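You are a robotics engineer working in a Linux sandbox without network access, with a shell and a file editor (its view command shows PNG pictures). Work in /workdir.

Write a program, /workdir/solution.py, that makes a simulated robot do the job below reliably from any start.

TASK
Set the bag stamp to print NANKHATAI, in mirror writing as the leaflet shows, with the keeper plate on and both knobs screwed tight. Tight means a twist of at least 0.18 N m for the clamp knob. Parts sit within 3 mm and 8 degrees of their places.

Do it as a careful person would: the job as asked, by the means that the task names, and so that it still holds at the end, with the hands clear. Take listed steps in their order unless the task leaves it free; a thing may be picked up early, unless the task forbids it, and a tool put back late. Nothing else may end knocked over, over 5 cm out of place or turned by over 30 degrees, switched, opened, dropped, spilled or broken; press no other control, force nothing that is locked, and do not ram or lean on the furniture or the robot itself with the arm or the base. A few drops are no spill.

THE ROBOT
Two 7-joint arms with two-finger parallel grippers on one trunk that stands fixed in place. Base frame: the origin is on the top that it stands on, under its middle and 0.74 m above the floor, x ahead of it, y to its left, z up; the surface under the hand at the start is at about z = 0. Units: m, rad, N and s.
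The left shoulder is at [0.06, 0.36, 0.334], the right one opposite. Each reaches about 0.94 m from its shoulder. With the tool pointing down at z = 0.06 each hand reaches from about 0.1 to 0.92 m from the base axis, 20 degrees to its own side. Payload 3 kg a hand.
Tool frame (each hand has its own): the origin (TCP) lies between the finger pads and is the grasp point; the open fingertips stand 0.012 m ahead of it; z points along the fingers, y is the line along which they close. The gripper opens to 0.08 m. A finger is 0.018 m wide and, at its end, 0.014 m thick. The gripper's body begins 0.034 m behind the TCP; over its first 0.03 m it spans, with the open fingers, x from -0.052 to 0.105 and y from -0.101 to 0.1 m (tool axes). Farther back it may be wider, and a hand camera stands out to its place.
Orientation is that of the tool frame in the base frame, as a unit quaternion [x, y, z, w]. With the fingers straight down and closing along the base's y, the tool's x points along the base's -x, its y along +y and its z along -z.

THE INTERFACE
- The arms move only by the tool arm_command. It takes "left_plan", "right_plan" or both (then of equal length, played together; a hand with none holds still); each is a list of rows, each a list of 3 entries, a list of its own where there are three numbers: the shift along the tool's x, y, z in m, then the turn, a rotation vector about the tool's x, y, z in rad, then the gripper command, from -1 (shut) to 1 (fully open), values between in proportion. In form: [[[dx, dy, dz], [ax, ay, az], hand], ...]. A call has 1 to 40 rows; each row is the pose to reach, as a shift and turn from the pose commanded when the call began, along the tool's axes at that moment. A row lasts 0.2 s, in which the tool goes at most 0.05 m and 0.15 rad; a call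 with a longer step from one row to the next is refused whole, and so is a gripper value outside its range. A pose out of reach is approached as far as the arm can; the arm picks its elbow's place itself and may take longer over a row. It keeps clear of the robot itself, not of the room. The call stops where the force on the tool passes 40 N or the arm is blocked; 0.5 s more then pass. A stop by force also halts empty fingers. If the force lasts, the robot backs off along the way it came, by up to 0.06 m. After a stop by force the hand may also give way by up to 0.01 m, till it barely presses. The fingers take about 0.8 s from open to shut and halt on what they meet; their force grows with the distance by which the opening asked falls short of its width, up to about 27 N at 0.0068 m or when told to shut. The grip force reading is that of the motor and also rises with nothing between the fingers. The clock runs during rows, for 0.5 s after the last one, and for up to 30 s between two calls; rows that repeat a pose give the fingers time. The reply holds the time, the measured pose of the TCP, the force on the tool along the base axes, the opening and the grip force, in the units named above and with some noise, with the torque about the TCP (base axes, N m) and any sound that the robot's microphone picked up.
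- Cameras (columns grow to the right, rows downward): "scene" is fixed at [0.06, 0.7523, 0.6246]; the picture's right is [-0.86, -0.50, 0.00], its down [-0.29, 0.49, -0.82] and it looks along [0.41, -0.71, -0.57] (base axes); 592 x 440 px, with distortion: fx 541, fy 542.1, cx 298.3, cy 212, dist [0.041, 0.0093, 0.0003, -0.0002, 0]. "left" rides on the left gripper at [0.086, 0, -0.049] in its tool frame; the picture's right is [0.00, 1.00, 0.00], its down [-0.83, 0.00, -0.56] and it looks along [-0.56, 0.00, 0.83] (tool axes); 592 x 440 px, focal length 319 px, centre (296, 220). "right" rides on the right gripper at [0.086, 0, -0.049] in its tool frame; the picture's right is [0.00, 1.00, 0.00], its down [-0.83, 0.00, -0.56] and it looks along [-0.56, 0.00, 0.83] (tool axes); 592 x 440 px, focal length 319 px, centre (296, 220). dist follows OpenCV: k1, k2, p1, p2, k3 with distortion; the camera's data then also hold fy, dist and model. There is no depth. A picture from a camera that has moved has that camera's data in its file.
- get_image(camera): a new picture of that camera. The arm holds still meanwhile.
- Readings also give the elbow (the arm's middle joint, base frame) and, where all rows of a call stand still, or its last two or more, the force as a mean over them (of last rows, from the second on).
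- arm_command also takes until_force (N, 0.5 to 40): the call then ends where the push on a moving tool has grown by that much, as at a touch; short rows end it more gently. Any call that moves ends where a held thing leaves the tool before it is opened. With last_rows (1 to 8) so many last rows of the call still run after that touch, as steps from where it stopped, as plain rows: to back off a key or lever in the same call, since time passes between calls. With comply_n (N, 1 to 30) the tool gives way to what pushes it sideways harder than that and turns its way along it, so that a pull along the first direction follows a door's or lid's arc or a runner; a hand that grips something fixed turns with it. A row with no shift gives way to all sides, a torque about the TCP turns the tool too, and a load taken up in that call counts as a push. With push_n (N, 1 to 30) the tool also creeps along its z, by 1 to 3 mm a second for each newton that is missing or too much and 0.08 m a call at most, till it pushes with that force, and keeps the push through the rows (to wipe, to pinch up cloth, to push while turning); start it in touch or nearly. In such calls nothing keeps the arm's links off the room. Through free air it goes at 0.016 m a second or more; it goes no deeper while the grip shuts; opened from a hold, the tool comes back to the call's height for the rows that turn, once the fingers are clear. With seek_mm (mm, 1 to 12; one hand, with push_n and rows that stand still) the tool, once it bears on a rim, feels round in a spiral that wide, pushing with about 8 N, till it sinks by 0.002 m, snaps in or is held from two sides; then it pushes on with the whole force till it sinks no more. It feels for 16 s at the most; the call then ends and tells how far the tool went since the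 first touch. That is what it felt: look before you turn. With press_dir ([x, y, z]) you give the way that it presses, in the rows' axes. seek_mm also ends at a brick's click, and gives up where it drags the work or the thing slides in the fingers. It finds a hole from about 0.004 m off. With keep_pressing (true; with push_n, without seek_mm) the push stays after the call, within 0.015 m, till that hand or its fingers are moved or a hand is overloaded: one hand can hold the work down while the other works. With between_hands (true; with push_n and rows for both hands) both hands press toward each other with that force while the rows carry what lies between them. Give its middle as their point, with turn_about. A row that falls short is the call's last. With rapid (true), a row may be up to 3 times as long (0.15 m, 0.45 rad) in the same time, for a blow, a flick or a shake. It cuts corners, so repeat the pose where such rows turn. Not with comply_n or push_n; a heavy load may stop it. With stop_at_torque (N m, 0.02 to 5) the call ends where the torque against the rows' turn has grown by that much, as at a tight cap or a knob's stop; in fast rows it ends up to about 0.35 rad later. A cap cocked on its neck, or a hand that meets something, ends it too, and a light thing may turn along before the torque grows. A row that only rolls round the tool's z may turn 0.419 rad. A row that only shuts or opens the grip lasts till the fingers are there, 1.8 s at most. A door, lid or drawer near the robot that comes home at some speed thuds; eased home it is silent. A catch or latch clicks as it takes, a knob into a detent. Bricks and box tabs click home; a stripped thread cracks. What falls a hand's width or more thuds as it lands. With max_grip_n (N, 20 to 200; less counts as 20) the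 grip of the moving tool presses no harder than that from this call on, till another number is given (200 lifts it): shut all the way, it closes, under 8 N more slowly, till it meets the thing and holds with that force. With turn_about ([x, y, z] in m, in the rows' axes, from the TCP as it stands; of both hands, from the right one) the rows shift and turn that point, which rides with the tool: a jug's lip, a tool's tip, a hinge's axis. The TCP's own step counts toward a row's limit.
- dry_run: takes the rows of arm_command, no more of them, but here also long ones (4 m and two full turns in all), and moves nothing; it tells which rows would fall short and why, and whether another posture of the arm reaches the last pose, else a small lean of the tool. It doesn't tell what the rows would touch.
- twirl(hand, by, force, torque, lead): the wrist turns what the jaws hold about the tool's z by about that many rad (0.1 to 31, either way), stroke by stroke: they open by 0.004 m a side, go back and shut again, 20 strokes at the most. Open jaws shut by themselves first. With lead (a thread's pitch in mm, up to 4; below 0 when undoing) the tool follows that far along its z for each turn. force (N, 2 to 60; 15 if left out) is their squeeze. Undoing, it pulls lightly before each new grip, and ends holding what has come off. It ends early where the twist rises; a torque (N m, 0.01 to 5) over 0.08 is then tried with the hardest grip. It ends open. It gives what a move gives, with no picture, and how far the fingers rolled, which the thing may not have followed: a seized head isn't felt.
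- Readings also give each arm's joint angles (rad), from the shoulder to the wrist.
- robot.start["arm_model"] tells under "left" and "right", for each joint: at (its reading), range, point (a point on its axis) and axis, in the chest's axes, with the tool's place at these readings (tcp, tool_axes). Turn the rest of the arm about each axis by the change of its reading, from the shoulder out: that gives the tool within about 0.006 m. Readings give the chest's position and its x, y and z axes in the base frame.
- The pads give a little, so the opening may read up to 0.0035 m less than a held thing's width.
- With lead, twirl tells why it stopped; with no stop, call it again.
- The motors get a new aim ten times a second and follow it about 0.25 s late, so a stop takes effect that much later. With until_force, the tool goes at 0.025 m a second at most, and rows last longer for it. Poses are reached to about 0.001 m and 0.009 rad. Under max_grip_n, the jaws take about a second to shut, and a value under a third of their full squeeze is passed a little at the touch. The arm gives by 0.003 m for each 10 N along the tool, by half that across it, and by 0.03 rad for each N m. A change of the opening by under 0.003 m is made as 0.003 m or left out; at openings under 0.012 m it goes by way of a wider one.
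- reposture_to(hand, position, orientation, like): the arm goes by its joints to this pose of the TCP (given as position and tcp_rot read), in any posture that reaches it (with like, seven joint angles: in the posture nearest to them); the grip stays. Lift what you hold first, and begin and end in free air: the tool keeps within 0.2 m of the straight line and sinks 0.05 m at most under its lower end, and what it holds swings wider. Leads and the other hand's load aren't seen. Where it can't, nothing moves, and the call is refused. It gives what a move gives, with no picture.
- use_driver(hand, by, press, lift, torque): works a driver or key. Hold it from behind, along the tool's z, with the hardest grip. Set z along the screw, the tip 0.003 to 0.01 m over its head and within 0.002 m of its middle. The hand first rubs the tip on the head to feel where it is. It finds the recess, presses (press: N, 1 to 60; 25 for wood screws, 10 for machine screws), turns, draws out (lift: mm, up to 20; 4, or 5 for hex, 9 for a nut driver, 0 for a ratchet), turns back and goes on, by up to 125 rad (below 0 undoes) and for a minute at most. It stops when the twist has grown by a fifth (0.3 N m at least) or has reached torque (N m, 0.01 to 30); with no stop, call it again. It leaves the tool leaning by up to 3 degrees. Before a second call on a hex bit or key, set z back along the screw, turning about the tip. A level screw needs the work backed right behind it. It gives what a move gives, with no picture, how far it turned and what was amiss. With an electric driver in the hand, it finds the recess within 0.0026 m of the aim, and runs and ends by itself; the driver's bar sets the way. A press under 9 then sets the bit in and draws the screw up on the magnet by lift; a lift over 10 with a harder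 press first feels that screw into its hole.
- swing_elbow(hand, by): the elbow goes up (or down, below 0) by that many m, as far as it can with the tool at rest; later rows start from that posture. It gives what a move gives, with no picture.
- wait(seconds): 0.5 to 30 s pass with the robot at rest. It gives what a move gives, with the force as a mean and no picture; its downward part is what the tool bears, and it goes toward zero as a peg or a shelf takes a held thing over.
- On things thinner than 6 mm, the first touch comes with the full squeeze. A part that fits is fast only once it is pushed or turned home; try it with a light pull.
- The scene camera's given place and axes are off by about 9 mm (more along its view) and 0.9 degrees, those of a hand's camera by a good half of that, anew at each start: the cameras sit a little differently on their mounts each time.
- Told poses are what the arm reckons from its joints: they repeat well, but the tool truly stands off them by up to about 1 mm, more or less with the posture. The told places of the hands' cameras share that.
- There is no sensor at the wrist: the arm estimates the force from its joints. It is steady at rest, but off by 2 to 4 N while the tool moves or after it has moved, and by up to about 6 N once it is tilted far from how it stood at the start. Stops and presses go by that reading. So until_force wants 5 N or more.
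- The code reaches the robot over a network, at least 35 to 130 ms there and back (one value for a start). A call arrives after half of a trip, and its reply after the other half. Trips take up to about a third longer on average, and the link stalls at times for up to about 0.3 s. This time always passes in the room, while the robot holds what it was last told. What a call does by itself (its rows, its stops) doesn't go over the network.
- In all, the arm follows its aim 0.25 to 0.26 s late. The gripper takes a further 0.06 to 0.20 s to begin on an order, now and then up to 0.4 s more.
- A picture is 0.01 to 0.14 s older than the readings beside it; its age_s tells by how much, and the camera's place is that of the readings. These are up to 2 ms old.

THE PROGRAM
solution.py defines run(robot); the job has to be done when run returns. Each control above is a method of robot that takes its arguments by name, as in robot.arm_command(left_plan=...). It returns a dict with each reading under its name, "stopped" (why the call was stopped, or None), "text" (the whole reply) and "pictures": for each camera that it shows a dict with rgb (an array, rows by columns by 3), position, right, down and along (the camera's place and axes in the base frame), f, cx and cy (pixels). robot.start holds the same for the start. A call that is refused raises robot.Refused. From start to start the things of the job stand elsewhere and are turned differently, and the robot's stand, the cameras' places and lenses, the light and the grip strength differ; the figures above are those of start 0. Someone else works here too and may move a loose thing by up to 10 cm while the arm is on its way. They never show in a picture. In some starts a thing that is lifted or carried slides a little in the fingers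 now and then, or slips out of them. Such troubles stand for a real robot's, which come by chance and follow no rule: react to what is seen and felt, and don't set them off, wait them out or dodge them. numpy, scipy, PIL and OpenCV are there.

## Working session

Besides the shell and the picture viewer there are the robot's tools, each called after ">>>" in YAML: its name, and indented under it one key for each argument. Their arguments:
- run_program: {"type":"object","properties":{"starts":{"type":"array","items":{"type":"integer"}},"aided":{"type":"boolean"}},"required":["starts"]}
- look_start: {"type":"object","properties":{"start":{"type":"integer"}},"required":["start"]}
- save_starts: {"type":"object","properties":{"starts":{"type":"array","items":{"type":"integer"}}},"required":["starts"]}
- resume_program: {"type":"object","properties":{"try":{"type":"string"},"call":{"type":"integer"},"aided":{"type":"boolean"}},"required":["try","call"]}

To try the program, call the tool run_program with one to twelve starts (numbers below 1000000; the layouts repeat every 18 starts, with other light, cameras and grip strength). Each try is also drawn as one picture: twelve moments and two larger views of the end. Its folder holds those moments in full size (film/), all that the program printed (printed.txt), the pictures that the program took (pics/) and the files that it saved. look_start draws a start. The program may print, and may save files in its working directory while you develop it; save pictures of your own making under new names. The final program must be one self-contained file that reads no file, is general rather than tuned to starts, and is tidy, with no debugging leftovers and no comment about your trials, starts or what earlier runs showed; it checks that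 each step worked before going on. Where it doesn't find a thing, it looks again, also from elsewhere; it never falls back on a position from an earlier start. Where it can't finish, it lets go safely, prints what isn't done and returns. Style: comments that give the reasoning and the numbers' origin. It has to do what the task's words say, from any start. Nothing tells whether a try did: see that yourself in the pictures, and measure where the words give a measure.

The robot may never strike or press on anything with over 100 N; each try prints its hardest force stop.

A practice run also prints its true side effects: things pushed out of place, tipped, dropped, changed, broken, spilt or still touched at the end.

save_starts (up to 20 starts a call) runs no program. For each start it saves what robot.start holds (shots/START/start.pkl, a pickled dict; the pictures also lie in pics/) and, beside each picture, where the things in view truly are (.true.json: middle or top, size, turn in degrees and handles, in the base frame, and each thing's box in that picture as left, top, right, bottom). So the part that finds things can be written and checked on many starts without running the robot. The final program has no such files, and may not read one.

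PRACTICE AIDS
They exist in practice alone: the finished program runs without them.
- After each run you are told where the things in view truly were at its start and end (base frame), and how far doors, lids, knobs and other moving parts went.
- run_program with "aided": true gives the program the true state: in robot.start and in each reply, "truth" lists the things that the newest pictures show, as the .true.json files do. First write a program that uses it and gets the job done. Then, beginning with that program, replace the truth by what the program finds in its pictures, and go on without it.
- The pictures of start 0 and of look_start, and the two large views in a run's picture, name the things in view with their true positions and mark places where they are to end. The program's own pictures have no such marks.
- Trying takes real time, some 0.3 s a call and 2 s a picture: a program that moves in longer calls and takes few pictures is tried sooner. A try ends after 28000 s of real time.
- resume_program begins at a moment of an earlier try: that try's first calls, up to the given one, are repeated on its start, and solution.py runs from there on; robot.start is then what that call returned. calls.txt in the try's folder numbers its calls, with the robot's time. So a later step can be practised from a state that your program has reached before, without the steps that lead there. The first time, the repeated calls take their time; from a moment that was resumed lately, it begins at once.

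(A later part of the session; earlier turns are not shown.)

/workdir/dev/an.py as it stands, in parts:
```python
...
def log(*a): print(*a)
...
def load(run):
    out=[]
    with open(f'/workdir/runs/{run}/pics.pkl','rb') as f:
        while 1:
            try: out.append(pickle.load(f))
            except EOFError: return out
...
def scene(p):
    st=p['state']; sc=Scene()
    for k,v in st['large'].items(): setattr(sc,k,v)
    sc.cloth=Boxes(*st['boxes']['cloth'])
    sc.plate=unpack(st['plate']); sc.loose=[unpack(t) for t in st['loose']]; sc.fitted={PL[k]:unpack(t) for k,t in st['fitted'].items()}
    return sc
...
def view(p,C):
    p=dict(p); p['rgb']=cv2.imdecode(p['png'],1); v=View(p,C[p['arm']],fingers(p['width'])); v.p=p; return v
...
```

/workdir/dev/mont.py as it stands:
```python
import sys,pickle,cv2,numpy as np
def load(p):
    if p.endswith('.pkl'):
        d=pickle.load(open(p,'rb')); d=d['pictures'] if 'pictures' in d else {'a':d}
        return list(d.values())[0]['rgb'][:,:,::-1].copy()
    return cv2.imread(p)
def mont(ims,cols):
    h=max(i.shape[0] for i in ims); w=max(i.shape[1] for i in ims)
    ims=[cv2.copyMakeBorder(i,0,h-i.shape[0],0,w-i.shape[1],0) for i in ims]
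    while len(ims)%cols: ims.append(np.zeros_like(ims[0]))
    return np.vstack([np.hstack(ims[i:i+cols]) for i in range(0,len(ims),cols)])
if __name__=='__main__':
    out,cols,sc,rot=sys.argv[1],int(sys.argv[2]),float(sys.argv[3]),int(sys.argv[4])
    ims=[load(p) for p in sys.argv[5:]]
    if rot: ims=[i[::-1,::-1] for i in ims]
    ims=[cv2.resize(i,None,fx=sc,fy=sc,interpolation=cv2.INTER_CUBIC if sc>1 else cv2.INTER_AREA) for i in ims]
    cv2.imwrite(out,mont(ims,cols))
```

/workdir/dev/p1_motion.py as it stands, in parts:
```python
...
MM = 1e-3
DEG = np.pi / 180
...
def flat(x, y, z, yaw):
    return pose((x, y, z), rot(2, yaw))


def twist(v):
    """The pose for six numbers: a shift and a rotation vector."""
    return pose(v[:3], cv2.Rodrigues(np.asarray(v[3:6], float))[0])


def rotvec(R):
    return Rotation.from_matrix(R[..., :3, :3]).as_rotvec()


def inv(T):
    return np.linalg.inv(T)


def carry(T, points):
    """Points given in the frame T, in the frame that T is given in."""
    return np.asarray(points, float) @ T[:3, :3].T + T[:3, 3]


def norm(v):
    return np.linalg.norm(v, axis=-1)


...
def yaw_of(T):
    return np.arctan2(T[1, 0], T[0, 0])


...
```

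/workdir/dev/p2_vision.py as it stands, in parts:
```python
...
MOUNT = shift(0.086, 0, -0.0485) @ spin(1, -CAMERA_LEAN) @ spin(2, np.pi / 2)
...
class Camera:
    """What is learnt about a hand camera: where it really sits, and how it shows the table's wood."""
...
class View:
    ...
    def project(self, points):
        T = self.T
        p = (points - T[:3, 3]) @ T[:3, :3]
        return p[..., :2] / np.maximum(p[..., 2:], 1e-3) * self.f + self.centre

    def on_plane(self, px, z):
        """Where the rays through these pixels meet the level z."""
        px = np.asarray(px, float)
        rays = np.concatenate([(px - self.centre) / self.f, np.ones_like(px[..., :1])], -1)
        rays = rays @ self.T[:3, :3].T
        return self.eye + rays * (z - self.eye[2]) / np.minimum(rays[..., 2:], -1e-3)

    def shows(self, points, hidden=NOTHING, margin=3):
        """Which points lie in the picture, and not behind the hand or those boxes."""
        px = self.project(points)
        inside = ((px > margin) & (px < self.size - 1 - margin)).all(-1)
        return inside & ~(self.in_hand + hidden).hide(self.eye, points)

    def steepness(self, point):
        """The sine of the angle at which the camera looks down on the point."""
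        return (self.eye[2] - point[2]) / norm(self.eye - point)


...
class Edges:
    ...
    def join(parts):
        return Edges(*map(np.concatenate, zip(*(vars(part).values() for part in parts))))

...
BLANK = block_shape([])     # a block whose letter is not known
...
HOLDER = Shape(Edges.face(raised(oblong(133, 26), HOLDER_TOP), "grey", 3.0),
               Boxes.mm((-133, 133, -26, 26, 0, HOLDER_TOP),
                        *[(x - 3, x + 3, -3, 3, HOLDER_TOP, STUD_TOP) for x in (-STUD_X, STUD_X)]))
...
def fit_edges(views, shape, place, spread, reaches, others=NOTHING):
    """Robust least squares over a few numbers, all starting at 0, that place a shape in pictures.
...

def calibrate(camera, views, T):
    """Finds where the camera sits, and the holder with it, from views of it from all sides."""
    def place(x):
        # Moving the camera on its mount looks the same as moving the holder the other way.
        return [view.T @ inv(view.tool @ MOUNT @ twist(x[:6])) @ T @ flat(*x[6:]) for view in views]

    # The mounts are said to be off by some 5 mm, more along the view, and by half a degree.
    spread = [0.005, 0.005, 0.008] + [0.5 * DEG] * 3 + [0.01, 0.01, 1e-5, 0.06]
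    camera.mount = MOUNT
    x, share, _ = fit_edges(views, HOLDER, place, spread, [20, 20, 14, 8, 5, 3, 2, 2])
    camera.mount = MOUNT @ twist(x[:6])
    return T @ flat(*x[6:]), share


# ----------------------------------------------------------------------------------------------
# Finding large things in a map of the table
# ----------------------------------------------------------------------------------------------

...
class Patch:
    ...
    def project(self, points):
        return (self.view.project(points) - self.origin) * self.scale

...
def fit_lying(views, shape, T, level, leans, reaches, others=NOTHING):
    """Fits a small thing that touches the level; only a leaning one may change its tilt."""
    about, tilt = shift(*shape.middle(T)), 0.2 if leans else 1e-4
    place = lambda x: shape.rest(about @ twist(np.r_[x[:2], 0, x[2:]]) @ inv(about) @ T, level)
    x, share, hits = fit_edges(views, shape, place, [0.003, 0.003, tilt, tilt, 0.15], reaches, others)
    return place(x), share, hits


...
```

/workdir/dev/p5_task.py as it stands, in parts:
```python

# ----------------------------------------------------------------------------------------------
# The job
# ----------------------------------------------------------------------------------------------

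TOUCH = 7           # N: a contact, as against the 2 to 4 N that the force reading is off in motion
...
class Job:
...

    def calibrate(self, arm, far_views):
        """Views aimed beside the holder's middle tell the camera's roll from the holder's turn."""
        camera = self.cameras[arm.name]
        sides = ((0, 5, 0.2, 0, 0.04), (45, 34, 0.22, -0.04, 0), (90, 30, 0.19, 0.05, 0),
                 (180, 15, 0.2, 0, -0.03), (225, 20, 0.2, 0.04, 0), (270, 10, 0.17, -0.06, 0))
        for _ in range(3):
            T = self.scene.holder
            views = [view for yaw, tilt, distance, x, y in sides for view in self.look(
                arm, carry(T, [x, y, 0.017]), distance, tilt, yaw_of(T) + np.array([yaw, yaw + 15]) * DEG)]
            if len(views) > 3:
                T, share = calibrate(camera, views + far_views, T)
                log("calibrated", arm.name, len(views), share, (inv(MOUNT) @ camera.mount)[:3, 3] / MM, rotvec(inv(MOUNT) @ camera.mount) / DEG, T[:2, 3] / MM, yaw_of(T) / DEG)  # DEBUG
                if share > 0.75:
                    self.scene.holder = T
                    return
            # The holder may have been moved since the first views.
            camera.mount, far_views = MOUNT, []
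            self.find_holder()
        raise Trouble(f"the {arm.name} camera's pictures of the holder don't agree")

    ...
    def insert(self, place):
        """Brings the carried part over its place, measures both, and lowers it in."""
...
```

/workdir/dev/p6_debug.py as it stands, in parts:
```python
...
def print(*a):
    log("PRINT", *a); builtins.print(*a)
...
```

```bash
cd /workdir && export OMP_NUM_THREADS=1; cat > dev/t70.py <<'EOF'
# calibration variants judged by how well later pictures place the standing blocks
import sys,re; sys.path.insert(0,'/workdir/dev')
from an import *
def cal(camera,views,T,own=None,R=[20,20,14,8,5,3,2,2]):
    n=len(views)
    def place(x):
        e=x[10:].reshape(-1,3) if own else np.zeros((n,3))
        return [view.T @ inv(view.tool @ MOUNT @ twist(x[:6])) @ T @ flat(*x[6:10]) @ flat(a,b,0,c) for view,(a,b,c) in zip(views,e)]
    camera.mount = MOUNT
    x, share, _ = fit_edges(views, HOLDER, place, [0.005, 0.005, 0.008] + [0.5 * DEG] * 3 + [0.01, 0.01, 1e-5, 0.06]+(list(own)*n if own else []), R)
    return MOUNT@twist(x[:6]),share,yaw_of(T@flat(*x[6:10]))/DEG,(norm(x[10:].reshape(-1,3)[:,:2]).max()/MM if own else 0)
tot=[]
for run,arm,ps,cm,T in pickle.load(open('/tmp/calibs.pkl','rb')):
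    if arm!='left' or run<'026': continue
    C={}
    for k,(m,w) in cm.items(): C[k]=Camera(); C[k].wood=w
    views=[view(p,C) for p in ps]
    res=[cal(C[arm],views,T,o) for o in (None,(.0003,.0003,.07*DEG),(.0008,.0008,.15*DEG))]
    P=[p for p in load(run)[17:60] if p['arm']=='left' and p['truth']][:16]; obs=[]
    C[arm].mount=res[0][0]
    for p in P:
        v=view(p,C)
        for t in p['truth']:
            if 'block' in t['name'] and t.get('tilt')==0 and t['centre'][2]<.025 and norm(v.eye-t['centre'])<.3 and v.shows(np.array([t['centre']]),margin=30)[0] and v.steepness(np.array(t['centre']))>.5:
                lvl=round(t['centre'][2]-.016,3); Tb=flat(*t['centre'][:2],lvl,t['yaw']*DEG)
                F,sh,h=fit_lying([v],BLANK,Tb,lvl,False,[8,5,3,2])
                if sh>.7 and h>20: obs.append((v,v.project(carry(F,[0,0,.018])),lvl+.018,np.array(t['centre'][:2])))
    e=[]
    for m,*_ in res:
        C[arm].mount=m; d=np.array([v.on_plane(px,z)[:2]-c for v,px,z,c in obs])/MM; e.append(np.sqrt((d**2).sum(1).mean()))
    tot.append(e); print(run,len(obs),' | '.join('%.2f y%.2f own%.1f rms %.2f'%(r[1],r[2],r[3],x) for r,x in zip(res,e)),flush=True)
print(np.mean(tot,0),np.max(tot,0))
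EOF
timeout 575 python3 dev/t70.py
```

```text
026_start36 33 0.97 y-28.02 own0.0 rms 0.65 | 0.99 y-28.08 own0.3 rms 0.70 | 1.00 y-28.07 own0.7 rms 0.73
026_start38 59 0.98 y-18.71 own0.0 rms 0.97 | 0.99 y-18.73 own0.2 rms 0.96 | 1.00 y-18.71 own0.6 rms 0.95
026_start39 30 0.98 y-171.79 own0.0 rms 1.02 | 0.98 y-171.88 own0.2 rms 0.99 | 0.98 y-171.90 own0.3 rms 0.96
026_start40 41 0.92 y-157.96 own0.0 rms 1.50 | 0.96 y-158.02 own0.3 rms 1.49 | 0.97 y-158.15 own0.6 rms 1.48
026_start42 34 0.90 y-8.43 own0.0 rms 1.41 | 0.94 y-8.45 own0.3 rms 1.52 | 0.98 y-8.64 own1.3 rms 1.31
026_start44 55 0.91 y-15.05 own0.0 rms 1.67 | 0.96 y-14.99 own0.3 rms 1.63 | 0.99 y-15.12 own1.1 rms 1.48
026_start48 24 0.99 y-26.05 own0.0 rms 0.41 | 1.00 y-26.09 own0.2 rms 0.48 | 1.00 y-26.09 own0.6 rms 0.55
026_start51 36 1.00 y-11.73 own0.0 rms 0.68 | 1.00 y-11.84 own0.2 rms 0.71 | 1.00 y-12.01 own0.4 rms 0.81
026_start53 44 0.97 y-133.95 own0.0 rms 0.83 | 0.98 y-133.83 own0.2 rms 0.83 | 0.98 y-133.87 own0.5 rms 0.81
028_start55 62 0.98 y-13.22 own0.0 rms 0.69 | 0.99 y-13.31 own0.3 rms 0.64 | 0.99 y-13.43 own0.6 rms 0.65
028_start59 46 0.99 y-139.17 own0.0 rms 1.38 | 1.00 y-139.12 own0.3 rms 1.39 | 1.00 y-139.14 own0.4 rms 1.40
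028_start61 61 0.98 y-120.38 own0.0 rms 1.18 | 1.00 y-120.46 own0.3 rms 1.12 | 1.00 y-120.55 own0.5 rms 1.12
028_start63 41 0.93 y-172.54 own0.0 rms 0.65 | 1.00 y-172.52 own0.4 rms 0.67 | 1.00 y-172.51 own0.5 rms 0.67
028_start64 35 0.98 y-13.61 own0.0 rms 1.04 | 0.99 y-13.63 own0.2 rms 1.04 | 0.99 y-13.66 own0.5 rms 1.08
028_start65 39 0.99 y-52.27 own0.0 rms 0.78 | 1.00 y-52.27 own0.2 rms 0.77 | 1.00 y-52.30 own0.4 rms 0.80
028_start67 40 1.00 y-101.54 own0.0 rms 0.90 | 1.00 y-101.53 own0.2 rms 0.87 | 1.00 y-101.52 own0.4 rms 0.87
028_start68 40 0.99 y-163.37 own0.0 rms 1.45 | 0.99 y-163.42 own0.2 rms 1.44 | 0.99 y-163.46 own0.4 rms 1.42
028_start70 53 0.98 y2.26 own0.0 rms 0.89 | 0.99 y2.15 own0.2 rms 0.88 | 0.99 y2.12 own0.5 rms 0.89
029_start73 58 0.99 y-13.22 own0.0 rms 0.89 | 0.99 y-13.37 own0.4 rms 0.85 | 1.00 y-13.34 own0.8 rms 0.90
029_start77 46 1.00 y-138.99 own0.0 rms 0.96 | 1.00 y-139.03 own0.3 rms 0.95 | 1.00 y-139.01 own0.4 rms 0.95
029_start79 43 1.00 y-120.66 own0.0 rms 0.56 | 1.00 y-120.59 own0.2 rms 0.59 | 1.00 y-120.52 own0.2 rms 0.66
029_start81 38 0.98 y-172.69 own0.0 rms 0.94 | 1.00 y-172.56 own0.3 rms 0.87 | 1.00 y-172.58 own0.6 rms 0.91
029_start82 41 0.96 y-13.59 own0.0 rms 1.22 | 0.96 y-13.63 own0.3 rms 1.23 | 0.98 y-13.66 own1.1 rms 1.25
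029_start83 63 0.83 y-50.93 own0.0 rms 2.23 | 0.97 y-51.85 own0.9 rms 1.48 | 0.98 y-51.93 own1.3 rms 1.50
029_start85 37 0.95 y-101.31 own0.0 rms 1.35 | 0.98 y-101.39 own0.3 rms 1.43 | 0.99 y-101.38 own0.8 rms 1.43
029_start86 32 1.00 y-163.30 own0.0 rms 0.58 | 1.00 y-163.28 own0.2 rms 0.58 | 1.00 y-163.26 own0.4 rms 0.58
029_start88 42 0.98 y-177.86 own0.0 rms 1.07 | 0.99 y-177.93 own0.2 rms 1.08 | 0.99 y-177.87 own0.5 rms 1.10
[1.03 1.01 1.01] [2.23 1.63 1.5 ]
```

```bash
cd /workdir && export OMP_NUM_THREADS=1; python3 - <<'EOF'
import sys; sys.path.insert(0,'/workdir/dev'); from sub import *
cut(2,'def calibrate(','''

# ----------------------------------------------------------------------------------------------
# Finding large''','''def calibrate(camera, views, T):
    """Finds where the camera sits, and the holder with it, from views of it from all sides.
    Returns the holder's pose, and whether the views agree."""
    def place(x):
        # Moving the camera on its mount looks the same as moving the holder the other way.
        return [view.T @ inv(view.tool @ MOUNT @ twist(x[:6])) @ T @ flat(dx, dy, 0, turn)
                for view, (dx, dy, turn) in zip(views, x[6:9] + x[9:].reshape(-1, 3))]

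    # The mounts are said to be off by some 5 mm, more along the view, and by half a degree; and the
    # arm by up to 1 mm, in each posture differently.
    spread = [0.005, 0.005, 0.008] + [0.5 * DEG] * 3 + [0.01, 0.01, 0.06] + [0.0007, 0.0007, 0.0025] * len(views)
    camera.mount = MOUNT
    x, share, _ = fit_edges(views, HOLDER, place, spread, [20, 20, 14, 8, 5, 3, 2, 2])
    camera.mount = MOUNT @ twist(x[:6])
    log("calibration", round(share, 2), np.abs(x[9:]).max() / MM)  # DEBUG
    return T @ flat(*x[6:8], 0, x[8]), share > 0.75 and norm(x[9:].reshape(-1, 3)[:, :2]).max() < 0.004
''')
sub(5,'''                T, share = calibrate(camera, views + far_views, T)
                log("calibrated", arm.name, len(views), share,''','''                T, agree = calibrate(camera, views + far_views, T)
                log("calibrated", arm.name, len(views), agree,''')
sub(5,'''                if share > 0.75:
                    self.scene.holder = T''','''                if agree:
                    self.scene.holder = T''')
EOF
cat > dev/t71.py <<'EOF'
import sys,re; sys.path.insert(0,'/workdir/dev')
import an
from an import *
out=[]; an.log=lambda *a: out.append(a[1:])
for run,arm,ps,cm,T in pickle.load(open('/tmp/calibs.pkl','rb')):
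    C={}
    for k,(m,w) in cm.items(): C[k]=Camera(); C[k].wood=w
    views=[view(p,C) for p in ps]; t0=time.time()
    F,ok=calibrate(C[arm],views,T); d=inv(cm[arm][0])@C[arm].mount
    if not ok or out[-1][0]<.97 or norm(d[:3,3])>.002: print(run,arm,ok,out[-1],d[:3,3]/MM,rotvec(d)/DEG,'%.1fs'%(time.time()-t0),flush=True)
print(np.min(out,0),np.max(out,0))
EOF
timeout 570 python3 dev/t71.py
```

```text
026_start42 right True (0.94, np.float64(0.5646994273018723)) [ 0.44 -0.18  0.23] [-0.04 -0.09 -0.06] 0.4s
028_start61 right True (0.89, np.float64(1.1603250968648813)) [ 0.09  0.58 -0.29] [0.19 0.05 0.12] 0.3s
029_start83 left True (0.98, np.float64(1.2324968842901478)) [ 1.79 -2.52 -0.02] [-0.6  -0.32  0.92] 0.3s
[0.89 0.31] [1.  1.5]
```

```bash
cd /workdir; cat build.sh; wc -l dev/p*.py; cat dev/p1_motion.py
```

```text
#!/bin/sh
cd /workdir
if [ "$1" = final ]; then cat dev/p1_motion.py dev/p2_vision.py dev/p3_scene.py dev/p4_plan.py dev/p5_task.py | grep -v '# DEBUG' > solution.py
else cat dev/p1_motion.py dev/p2_vision.py dev/p3_scene.py dev/p4_plan.py dev/p5_task.py dev/p6_debug.py $@ > solution.py; fi
python3 -m py_compile solution.py
   521 dev/p1_motion.py
   556 dev/p2_old.py
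   671 dev/p2_vision.py
   196 dev/p2a.py
   213 dev/p3_old.py
   370 dev/p3_scene.py
   231 dev/p4_old.py
   369 dev/p4_plan.py
   685 dev/p5_task.py
    69 dev/p6_debug.py
  3881 total
import itertools
from collections import defaultdict
from dataclasses import dataclass, field, replace

import cv2
import numpy as np
from scipy import ndimage
from scipy.spatial.transform import Rotation

MM = 1e-3
DEG = np.pi / 180
FELL_SHORT = "it fell short"


class Trouble(Exception):
    """A step did not work out; the caller looks again and retries, or gives up."""


# ----------------------------------------------------------------------------------------------
# Poses and boxes
# ----------------------------------------------------------------------------------------------

def rot(axis, angle):
    """Rotation matrices about the x (0), y (1) or z (2) axis, for one angle or an array."""
    angle = np.asarray(angle, float)
    i, j = (axis + 1) % 3, (axis + 2) % 3
    R = np.zeros(angle.shape + (3, 3))
    R[..., axis, axis] = 1
    R[..., i, i] = R[..., j, j] = np.cos(angle)
    R[..., j, i] = np.sin(angle)
    R[..., i, j] = -R[..., j, i]
    return R


def pose(p=(0, 0, 0), R=np.eye(3)):
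    """4 x 4 poses from positions and rotation matrices."""
    p, R = np.asarray(p, float), np.asarray(R, float)
    T = np.zeros(np.broadcast_shapes(p.shape[:-1], R.shape[:-2]) + (4, 4))
    T[..., :3, :3], T[..., :3, 3], T[..., 3, 3] = R, p, 1
    return T


def shift(x=0.0, y=0.0, z=0.0):
    return pose((x, y, z))


def spin(axis, angle):
    return pose(R=rot(axis, angle))


def flat(x, y, z, yaw):
    return pose((x, y, z), rot(2, yaw))


def twist(v):
    """The pose for six numbers: a shift and a rotation vector."""
    return pose(v[:3], cv2.Rodrigues(np.asarray(v[3:6], float))[0])


def rotvec(R):
    return Rotation.from_matrix(R[..., :3, :3]).as_rotvec()


def inv(T):
    return np.linalg.inv(T)


def carry(T, points):
    """Points given in the frame T, in the frame that T is given in."""
    return np.asarray(points, float) @ T[:3, :3].T + T[:3, 3]


def norm(v):
    return np.linalg.norm(v, axis=-1)


def apart(A, B):
    """Distance and angle between two poses."""
    return norm(A[:3, 3] - B[:3, 3]), norm(rotvec(inv(A) @ B))


def between(A, B, part):
    """The pose that part of the way from A to B."""
    return shift(*(B - A)[:3, 3] * part) @ A @ twist(np.r_[0, 0, 0, rotvec(inv(A) @ B) * part])


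def yaw_of(T):
    return np.arctan2(T[1, 0], T[0, 0])


def wrap(angle):
    return (angle + np.pi) % (2 * np.pi) - np.pi


DOWN = spin(1, np.pi)  # the tool with its fingers straight down, its camera nearest the robot


@dataclass
class Boxes:
    """A set of oriented boxes: the poses of their middles and their half sizes."""
    T: np.ndarray
    half: np.ndarray

    @staticmethod
    def mm(*spans):
        """Boxes from (x0, x1, y0, y1, z0, z1) in millimetres."""
        s = np.array(spans, float).reshape(-1, 3, 2) * MM
        return Boxes(pose(s.mean(2)), np.abs(s[..., 1] - s[..., 0]) / 2)

    def at(self, T):
        """The boxes carried to one pose, or copies of them at each of several."""
        moved = np.reshape(T, (-1, 1, 4, 4)) @ self.T
        return Boxes(moved.reshape(-1, 4, 4), np.tile(self.half, (len(moved), 1)))

    def __add__(self, other):
        return Boxes(np.concatenate([self.T, other.T]), np.concatenate([self.half, other.half]))

    def __getitem__(self, which):
        return Boxes(self.T[which], self.half[which])

    def grown(self, by):
        return Boxes(self.T, self.half + by)

    def near(self, point, within):
        return self[norm(np.maximum(np.abs(self.local(point)) - self.half, 0)) < within]

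    @property
    def corners(self):
        """The eight corners of each box: (boxes, 8, 3)."""
        own = self.half[:, None] * np.array(list(itertools.product((-1, 1), repeat=3)))
        return own @ self.T[:, :3, :3].swapaxes(1, 2) + self.T[:, None, :3, 3]

    def local(self, points):
        """Points in the axes of every box: (points, boxes, 3)."""
        R, c = self.T[:, :3, :3], self.T[:, :3, 3]
        return np.tensordot(points, R, ([-1], [1])) - np.einsum("bi,bij->bj", c, R)

    def distance(self, points):
        """From each point to the nearest box; below zero inside one."""
        d = np.abs(self.local(points)) - self.half
        return (norm(np.maximum(d, 0)) + np.minimum(d.max(-1), 0)).min(-1, initial=1.0)

    def gaps(self, other, enough=0.03):
        """From each box to the nearest of the others, by separating axes, up to `enough`."""
        out = np.full(len(self.T), enough)
        beyond = np.maximum(np.abs(other.local(self.T[:, :3, 3])) - other.half, 0)
        i, j = np.nonzero(norm(beyond) < norm(self.half)[:, None] + enough)
        A, B = self.T[i, :3, :3].swapaxes(1, 2), other.T[j, :3, :3].swapaxes(1, 2)
        crossed = np.cross(A[:, :, None], B[:, None]).reshape(-1, 9, 3)
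        axes = np.concatenate([A, B, crossed / np.maximum(norm(crossed), 1e-6)[..., None]], 1)
        reach = (np.abs(axes @ A.swapaxes(1, 2)) @ self.half[i, :, None]
                 + np.abs(axes @ B.swapaxes(1, 2)) @ other.half[j, :, None])
        gap = (np.abs(axes @ (self.T[i, :3, 3:] - other.T[j, :3, 3:])) - reach)[..., 0]
        np.minimum.at(out, i, np.where(norm(axes) > 0.5, gap, -1).max(1, initial=-1))
        return out

    def hide(self, eye, points):
        """Which points have a box between them and the eye."""
        a, b = self.local(eye[None]), self.local(points)
        d = np.where(np.abs(b - a) < 1e-9, 1e-9, b - a)
        t0, t1 = (-self.half - a) / d, (self.half - a) / d
        enter, leave = np.minimum(t0, t1).max(-1), np.maximum(t0, t1).min(-1)
        return ((enter < leave) & (leave > 0) & (enter < 1)).any(1)


NOTHING = Boxes(np.zeros((0, 4, 4)), np.zeros((0, 3)))
TABLE = Boxes.mm((-500, 1500, -1500, 1500, -200, 0))
CLUTTER = Boxes.mm((100, 1500, -1500, 1500, 0, 35))     # where a block may have been put unseen


# ----------------------------------------------------------------------------------------------
# The arms
# ----------------------------------------------------------------------------------------------

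# The hand in tool axes: the spans that the robot's description gives, split into palm, rear box,
# camera stalk and camera as one hand's camera shows the other hand.
PALM = (Boxes.mm((-22, 22, -102, 102, -64, -34), (-32, 32, -104, 104, -150, -64),
                 (-52, -20, -19, 19, -85, -46), (30, 95, -7, 7, -100, -66))
        + Boxes.mm((-15, 15, -15, 15, -15, 15)).at(shift(0.1, 0, -0.067) @ spin(1, -34 * DEG)))

# Links, from arm_model: shoulder to elbow, elbow to wrist and wrist to TCP, each in its own axes.
UPPER_ARM, FOREARM, WRIST = np.array([[0.0825, 0, 0.316], [-0.0825, 0, 0.384], [-0.088, 0, 0.207]])

# Balls that cover the right arm's links: the joint whose frame carries each, its middle and its
# radius in mm. The left arm is the mirror image.
BALLS = np.array([
    (0, -10, 0, -290, 85), (0, 0, 0, -200, 65), (0, 0, 0, -120, 68), (1, 0, -65, 0, 68),
    (1, 0, 65, 0, 68), (2, 0, 0, 100, 72), (2, 0, 0, 190, 66), (3, 45, 30, 270, 66),
    (4, 0, 52, 0, 62), (4, 0, -52, 0, 62), (4, -82, 0, 90, 66), (4, -82, 0, 170, 62),
    (5, 0, 60, -150, 48), (5, 0, 85, -80, 42), (5, 0, 75, 0, 58), (5, 0, 0, 0, 58),
    (7, 0, 0, -225, 58), (7, 0, 0, -175, 52), (7, 0, 0, -130, 50)], float)
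FIRST_FREE_BALL = 6   # the ones before it belong to the column, which stands on the table
HAND_BALLS = np.array([(0, y, z, 31) for y in (-75, -25, 25, 75) for z in (-60, -110)]
                      + [(100, 0, -67, 17), (-32, 0, -65, 22), (0, 0, 0, 15)], float) * MM


def fingers(opening):
    """The two fingers: a tip 18 mm wide and 15 mm thick, and a stem that bends outward."""
    h = opening / 2 / MM
    return Boxes.mm(*[(-x, x, s * (h + y0), s * (h + y1), z0, z1) for s in (-1, 1)
                      for x, y0, y1, z0, z1 in ((9, 0, 15, -10, 12), (10, 5, 21, -17, -10),
                                                (11, 10, 27, -34, -17))])


def hand_gap(poses, opening, obstacles, enough=0.03):
    """The least room round the hand at each pose."""
    hand = PALM + fingers(opening)
    return hand.at(np.array(poses)).gaps(obstacles, enough).reshape(-1, len(hand.T)).min(1)


class Chain:
    """One arm's kinematics. Its joints turn about z, y, z, y, z, y, z; the left one's z are reversed."""

    def __init__(self, model, chest):
        self.shoulder = np.add(chest, model["point"][0])
        side = np.sign(model["axis"][0][2])
        self.sign = np.array([side, 1, side, 1, side, 1, side])
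        self.low, self.high = np.array(model["range"]).T

    def frames(self, q):
        """The frames of the column and of the seven links, the last at the TCP: (8, ..., 4, 4)."""
        u = np.asarray(q) * self.sign
        out = [pose(self.shoulder, rot(2, np.zeros(u.shape[:-1])))]
        for k in range(7):
            link = {3: UPPER_ARM, 4: FOREARM, 6: WRIST}.get(k, (0, 0, 0))
            out.append(out[-1] @ pose(link, rot(2 - k % 2, u[..., k])))
        return np.array(out)

    def tool(self, q):
        return self.frames(q)[7]

    def balls(self, q):
        """Middles and radii of the balls round the links, then of those round the hand."""
        F = self.frames(np.reshape(q, (-1, 7)))
        joint = np.r_[BALLS[:, 0].astype(int), [7] * len(HAND_BALLS)]
        ball = np.vstack([BALLS[:, 1:] * MM, HAND_BALLS]) * [1, self.sign[0], 1, 1]
        middles = np.einsum("bnij,bj->nbi", F[joint, :, :3, :3], ball[:, :3])
        return middles + F[joint, :, :3, 3].swapaxes(0, 1), ball[:, 3]

    def solve(self, T, count=150):
        """All postures that reach T: the last joint is stepped through, the rest follow from it."""
        u7 = np.linspace(self.low[6], self.high[6], count) * self.sign[6]
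        R6 = T[:3, :3] @ rot(2, -u7)
        wrist = T[:3, 3] - R6 @ WRIST - self.shoulder
        bend = np.arctan2(UPPER_ARM[0], UPPER_ARM[2]) - np.arctan2(FOREARM[0], FOREARM[2])
        a, b = norm(UPPER_ARM), norm(FOREARM)
        out = []
        with np.errstate(invalid="ignore", divide="ignore"):
            u4 = bend + np.arccos((norm(wrist) ** 2 - a * a - b * b) / (2 * a * b))
            seen4 = rot(1, -u4) @ UPPER_ARM + FOREARM       # the wrist in the forearm's axes
            seen6 = np.einsum("nji,nj->ni", R6, wrist)      # and in those of the sixth link
            first = np.arcsin(-seen6[:, 1] / seen4[:, 0])
            for u5 in (first, wrap(np.pi - first)):
                u6 = (np.arctan2(seen4[:, 0] * np.cos(u5), seen4[:, 2])
                      - np.arctan2(seen6[:, 0], seen6[:, 2]))
                R3 = R6 @ rot(1, -u6) @ rot(2, -u5) @ rot(1, -u4)
                for s in (1, -1):
                    out.append(np.stack([np.arctan2(s * R3[:, 1, 2], s * R3[:, 0, 2]),
                                         s * np.arccos(R3[:, 2, 2]),
                                         np.arctan2(s * R3[:, 2, 1], -s * R3[:, 2, 0]),
                                         u4, u5, wrap(u6), u7], 1))
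            q = np.vstack(out) * self.sign
            return q[self.slack(q) > 0.04]

    def follow(self, q, A, B):
        """Takes postures from pose A to B by the least joint motion; tells which ones get there."""
        distance, angle = apart(A, B)
        count = int(max(distance / 0.04, angle / 0.3)) + 1
        for k in np.r_[np.arange(1, count + 1) / count, 1, 1]:
            F, T = self.frames(q), between(A, B, k)
            axes = np.stack([F[j + 1, :, :3, 2 - j % 2] * self.sign[j] for j in range(7)], 2)
            arms = (F[7, :, :3, 3] - F[1:, :, :3, 3]).transpose(1, 2, 0)
            J = np.concatenate([np.cross(axes, arms, axis=1), axes], 1)
            error = np.c_[T[:3, 3] - F[7, :, :3, 3], rotvec(T @ inv(F[7]))]
            Jt = J.swapaxes(1, 2)
            q = q + (Jt @ np.linalg.solve(J @ Jt + 1e-4 * np.eye(6), error[..., None]))[..., 0]
        return q, (norm(error) < 0.003) & (self.slack(q) > 0.02)

    def slack(self, q):
        """How far the tightest joint is from its end, in rad."""
        return np.minimum(q - self.low, self.high - q).min(-1)


class Arm:
    """Plans and makes one arm's moves. `scene` gives what stands in the way."""

    def __init__(self, robot, name, scene):
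        self.robot, self.name, self.scene = robot, name, scene
        self.chain = Chain(robot.start["arm_model"][name], robot.start["chest position"])
        self.other = None
        self.opening = 0.08     # as commanded
        self.load = NOTHING     # what the hand holds, in tool axes
        self.read(robot.start)
        self.aim = self.T       # as commanded: rows count from here

    def read(self, reply):
        get = lambda key: np.array(reply[f"{self.name}_{key}"], float)
        self.T = pose(get("position"), Rotation.from_quat(get("tcp_rot")).as_matrix())
        self.q, self.force = get("joint angles"), get("wrist_force")
        self.width, self.time = float(get("grip_width")), reply["time"]
        return reply

    @property
    def downward(self):
        """Straight down, in the axes that rows are given in."""
        return (-self.aim[2, :3]).tolist()

    # Planning

    def link_gap(self, q, obstacles):
        """The least room between the links and the obstacles, the other arm and the own column.

        The robot keeps a margin to itself and refuses postures within it: some 10 mm between these
        balls of the two arms, 18 mm between wrist and column and 30 mm between hand and column.
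        """
        middles, radii = self.chain.balls(q)
        free = slice(FIRST_FREE_BALL, len(BALLS))
        room = (obstacles.distance(middles[:, free]) - radii[free]).min(1)
        theirs, _ = self.other.chain.balls(self.other.q)
        across = (norm(middles[:, FIRST_FREE_BALL:, None] - theirs[0]) - radii
                  - np.where(np.arange(len(radii)) < 3, 0.03, 0.01))
        room = np.minimum(room, (across - radii[FIRST_FREE_BALL:, None]).min((1, 2)))
        wrist, column = slice(12, None), slice(0, FIRST_FREE_BALL + 1)
        own = norm(middles[:, wrist, None] - middles[:, None, column]) - radii[column]
        margins = np.where(np.arange(len(radii)) < len(BALLS), 0.018, 0.03)
        return np.minimum(room, (own - (radii + margins)[wrist, None]).min((1, 2)))

    def postures(self, poses, obstacles):
        """Postures for the first pose from which the others follow without a jump, with costs.

        The cost grows near a joint's end, near the stretched arm, near things and with the elbow
        low; the sum is taken at the worst of the poses.
        """
        start = q = self.chain.solve(poses[0])
        cost = np.zeros(len(q))
        for k, T in enumerate(poses):
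            if k and len(q):
                q, followed = self.chain.follow(q, poses[k - 1], T)
                start, q, cost = start[followed], q[followed], cost[followed]
            if not len(q):
                break
            room = self.link_gap(q, obstacles)
            here = (8 * np.maximum(0.35 - self.chain.slack(q), 0) + 3 * np.maximum(1.0 - q[:, 3], 0)
                    + 60 * np.maximum(0.035 - room, 0) + np.abs(q[:, [2, 4]]) @ [0.25, 0.5]
                    + 4 * np.maximum(0.5 - self.chain.frames(q)[4, :, 2, 3], 0))
            keep = room > 0.003
            start, q, cost = start[keep], q[keep], np.maximum(cost, here)[keep]
        return start, cost

    def effort(self, poses, obstacles):
        """The cost of the best posture for these poses; infinite if there is none."""
        return self.ranked(poses, obstacles)[1].min(initial=np.inf)

    def ranked(self, poses, obstacles):
        """The same postures, best first, counting also the way to them."""
        q, cost = self.postures(poses, obstacles)
        way = np.abs(q - self.q)
        cost = cost + (0.5 if len(self.load.T) else 0.25) * way[:, :6].sum(1) + 0.1 * way[:, 6]
        order = np.argsort(cost)
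        return q[order], cost[order]

    def path_room(self, q, obstacles):
        """Room at each posture of a path, for links, hand and load."""
        poses = self.chain.tool(q)
        room = np.minimum(self.link_gap(q, obstacles) + 0.01,
                          hand_gap(poses, max(self.opening, self.width), obstacles))
        if len(self.load.T):
            gaps = self.load.at(poses).gaps(obstacles)
            room = np.minimum(room, gaps.reshape(len(q), -1).min(1))
        return room

    def route(self, goal, obstacles, wander):
        """Postures to pass on the way to the goal, joined by straight moves of the joints; or None."""
        ends = np.array([self.q, goal])
        end_room, end_points = self.path_room(ends, obstacles), self.chain.tool(ends)[:, :3, 3]

        def free(a, b):
            # 20 mm of room are asked on the way, less only where an end itself has less.
            q = np.linspace(a, b, int(np.abs(b - a).max() / 0.03) + 2)
            away = norm(self.chain.tool(q)[:, None, :3, 3] - end_points)
            asked = np.minimum((end_room - 0.002 + 0.15 * away).min(1), 0.02)
            return (self.path_room(q, obstacles) >= asked).all()

        def moved(q, point):
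            T = self.chain.tool(q)
            (there,), (followed,) = self.chain.follow(q[None], T, pose(point, T[:3, :3]))
            return there if followed else q

        def shortened(path):
            k = next((k for k in range(len(path) - 1, 1, -1) if free(path[0], path[k])), 1)
            return path[k:k + 1] + (shortened(path[k:]) if k < len(path) - 1 else [])

        if free(self.q, goal):
            return [goal]
        # A straight move of the joints makes the tool sag, so the way is drawn up to a level line.
        # The tool turns all along it, or only at the beginning, or only at the end.
        for turned, by, ahead in itertools.product((np.linspace(0, 1, 5), [0, 1, 1, 1, 1], [0, 0, 0, 0, 1]),
                                                   (0.01, 0.05, 0.1, 0.17), (0, 0.06)):
            points = np.linspace(*end_points, 5) + np.outer([0, 0.7, 1, 0.7, 0], [ahead, 0, 0]) + [0, 0, by]
            path = [self.q, *map(moved, self.q + np.outer(turned, goal - self.q), points), goal]
            if all(map(free, path, path[1:])):
                return shortened(path)
        # Failing that, two trees of random postures grow from the ends until they meet.
        random = np.random.default_rng(0)
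        trees = [[[end]] + [[end, up] for up in (moved(end, point + [0, 0, by]) for by in (0.05, 0.12))
                            if free(end, up)] for end, point in zip(ends, end_points)]
        for attempt in range(300 if wander else 0):
            mine, theirs = trees[attempt % 2], trees[1 - attempt % 2]
            part = random.uniform()
            wish = self.q + part * (goal - self.q) + random.normal(0, 0.5, 7)
            wish = moved(np.clip(wish, self.chain.low + 0.1, self.chain.high - 0.1),
                         np.array([1 - part, part]) @ end_points + random.normal([0, 0, 0.1], 0.06))
            branch = min(mine, key=lambda path: norm(path[-1] - wish))
            if free(branch[-1], wish):
                mine.append(branch + [wish])
                meets = min(theirs, key=lambda path: norm(path[-1] - wish))
                if free(wish, meets[-1]):
                    return shortened((mine[-1] + meets[::-1])[::-1 if attempt % 2 else 1])
        return None

    def ways(self, poses, may_wander=True):
        """Routes to the first pose in up to three unlike postures, the direct ones first."""
        obstacles = self.scene.obstacles()
        found, goals = self.ranked(poses, obstacles)[0], []
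        while len(found) and len(goals) < 3:
            goals.append(found[0])
            found = found[np.abs(found - found[0]).max(1) > 0.4]
        for wander, k in itertools.product((False, True)[:1 + may_wander], range(len(goals))):
            path = goals[k] is not None and self.route(goals[k], obstacles + CLUTTER, wander)
            if path:
                log("route", k, wander, len(path)) if k or wander else 0  # DEBUG
                goals[k] = None
                yield path

    # Moving

    def command(self, control, **arguments):
        try:
            return self.read(getattr(self.robot, control)(**arguments))
        except self.robot.Refused as refusal:
            raise Trouble(f"the {self.name} arm refuses {control}: {refusal}")

    def reposture(self, q):
        """Goes straight in the joints, in legs that keep near enough to a straight move of the tool
        for reposture_to; with a load it also minds how the tool tilts."""
        poses = self.chain.tool(np.linspace(self.q, q, 13))
        direct = np.array([between(poses[0], poses[-1], part) for part in np.linspace(0, 1, 13)])
        if (norm((poses - direct)[:, :3, 3]).max() < 0.12
                and poses[:, 2, 3].min() > direct[:, 2, 3].min() - 0.03
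                and (norm((poses - direct)[:, 2, :3]).max() < 10 * DEG or not len(self.load.T))):
            T = poses[-1]
            try:
                reply = self.command("reposture_to", hand=self.name, position=T[:3, 3].tolist(), like=q.tolist(),
                                     orientation=Rotation.from_matrix(T[:3, :3]).as_quat().tolist())
            except Trouble:
                if np.abs(q - self.q).max() < 0.3:
                    raise
            else:
                if self.arrive(T) and not reply["stopped"]:
                    return
                raise Trouble(f"the {self.name} arm was stopped on its way: {reply['stopped']}")
        self.reposture((self.q + q) / 2)
        self.reposture(q)

    def arrive(self, T):
        """Notes the commanded pose: T if the tool gets there, else where the tool stands."""
        there = lambda: np.less(apart(self.T, T), (0.003, 0.03)).all()
        if not there():
            self.command("wait", seconds=1)     # it may only be late
        self.aim = T if there() else self.T
        return there()

    def go(self, poses):
        """Travels to the first pose, in a posture that also suits the others."""
        for path in self.ways(poses):
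            for q in path:
                self.reposture(q)
            if len(poses) == 1 or self.reaches(poses[1:]):
                return
        raise Trouble(f"the {self.name} arm finds no way to {poses[0][:3, 3].round(3)}")

    def rows(self, poses):
        hand = float(np.clip(self.opening / 0.04 - 1, -1, 1))
        steps = inv(self.aim) @ np.array(poses)
        return [[S[:3, 3].tolist(), rotvec(S).tolist(), hand] for S in steps]

    def reaches(self, poses):
        """Whether the robot itself finds these poses in reach from where the arm stands."""
        reply = self.robot.dry_run(**{f"{self.name}_plan": self.rows(poses)})
        return "fall short" not in reply["text"]

    def move(self, *targets, step=0.025, turn=0.12, rest=0, **options):
        """Moves the tool in straight lines. Returns why the call was stopped, or None."""
        poses = [self.aim]
        for T in targets:
            A, (distance, angle) = poses[-1], apart(poses[-1], T)
            count = max(1, int(np.ceil(max(distance / step, angle / turn))))
            poses += [between(A, T, k / count) for k in range(1, count + 1)]
        poses = poses[1:] + poses[-1:] * rest
        for first in range(0, len(poses), 40):
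            part = poses[first:first + 40]
            reply = self.command("arm_command", **{f"{self.name}_plan": self.rows(part)}, **options)
            if reply["stopped"]:
                self.aim = self.T
                return reply["stopped"]
            if not self.arrive(part[-1]):
                log("SHORT", apart(self.T, part[-1]), self.q, [l for l in reply["text"].split("\n") if ": [" not in l])  # DEBUG
                return FELL_SHORT
        return None

    def glide(self, *targets, **options):
        """A move through free air, which nothing should stop."""
        stopped = self.move(*targets, **options)
        if stopped:
            raise Trouble(f"the {self.name} arm stopped: {stopped}")

    def grip(self, opening, **options):
        """Sets the fingers and returns the width they come to."""
        self.opening = opening
        self.move(self.aim, **options)
        return self.width
```

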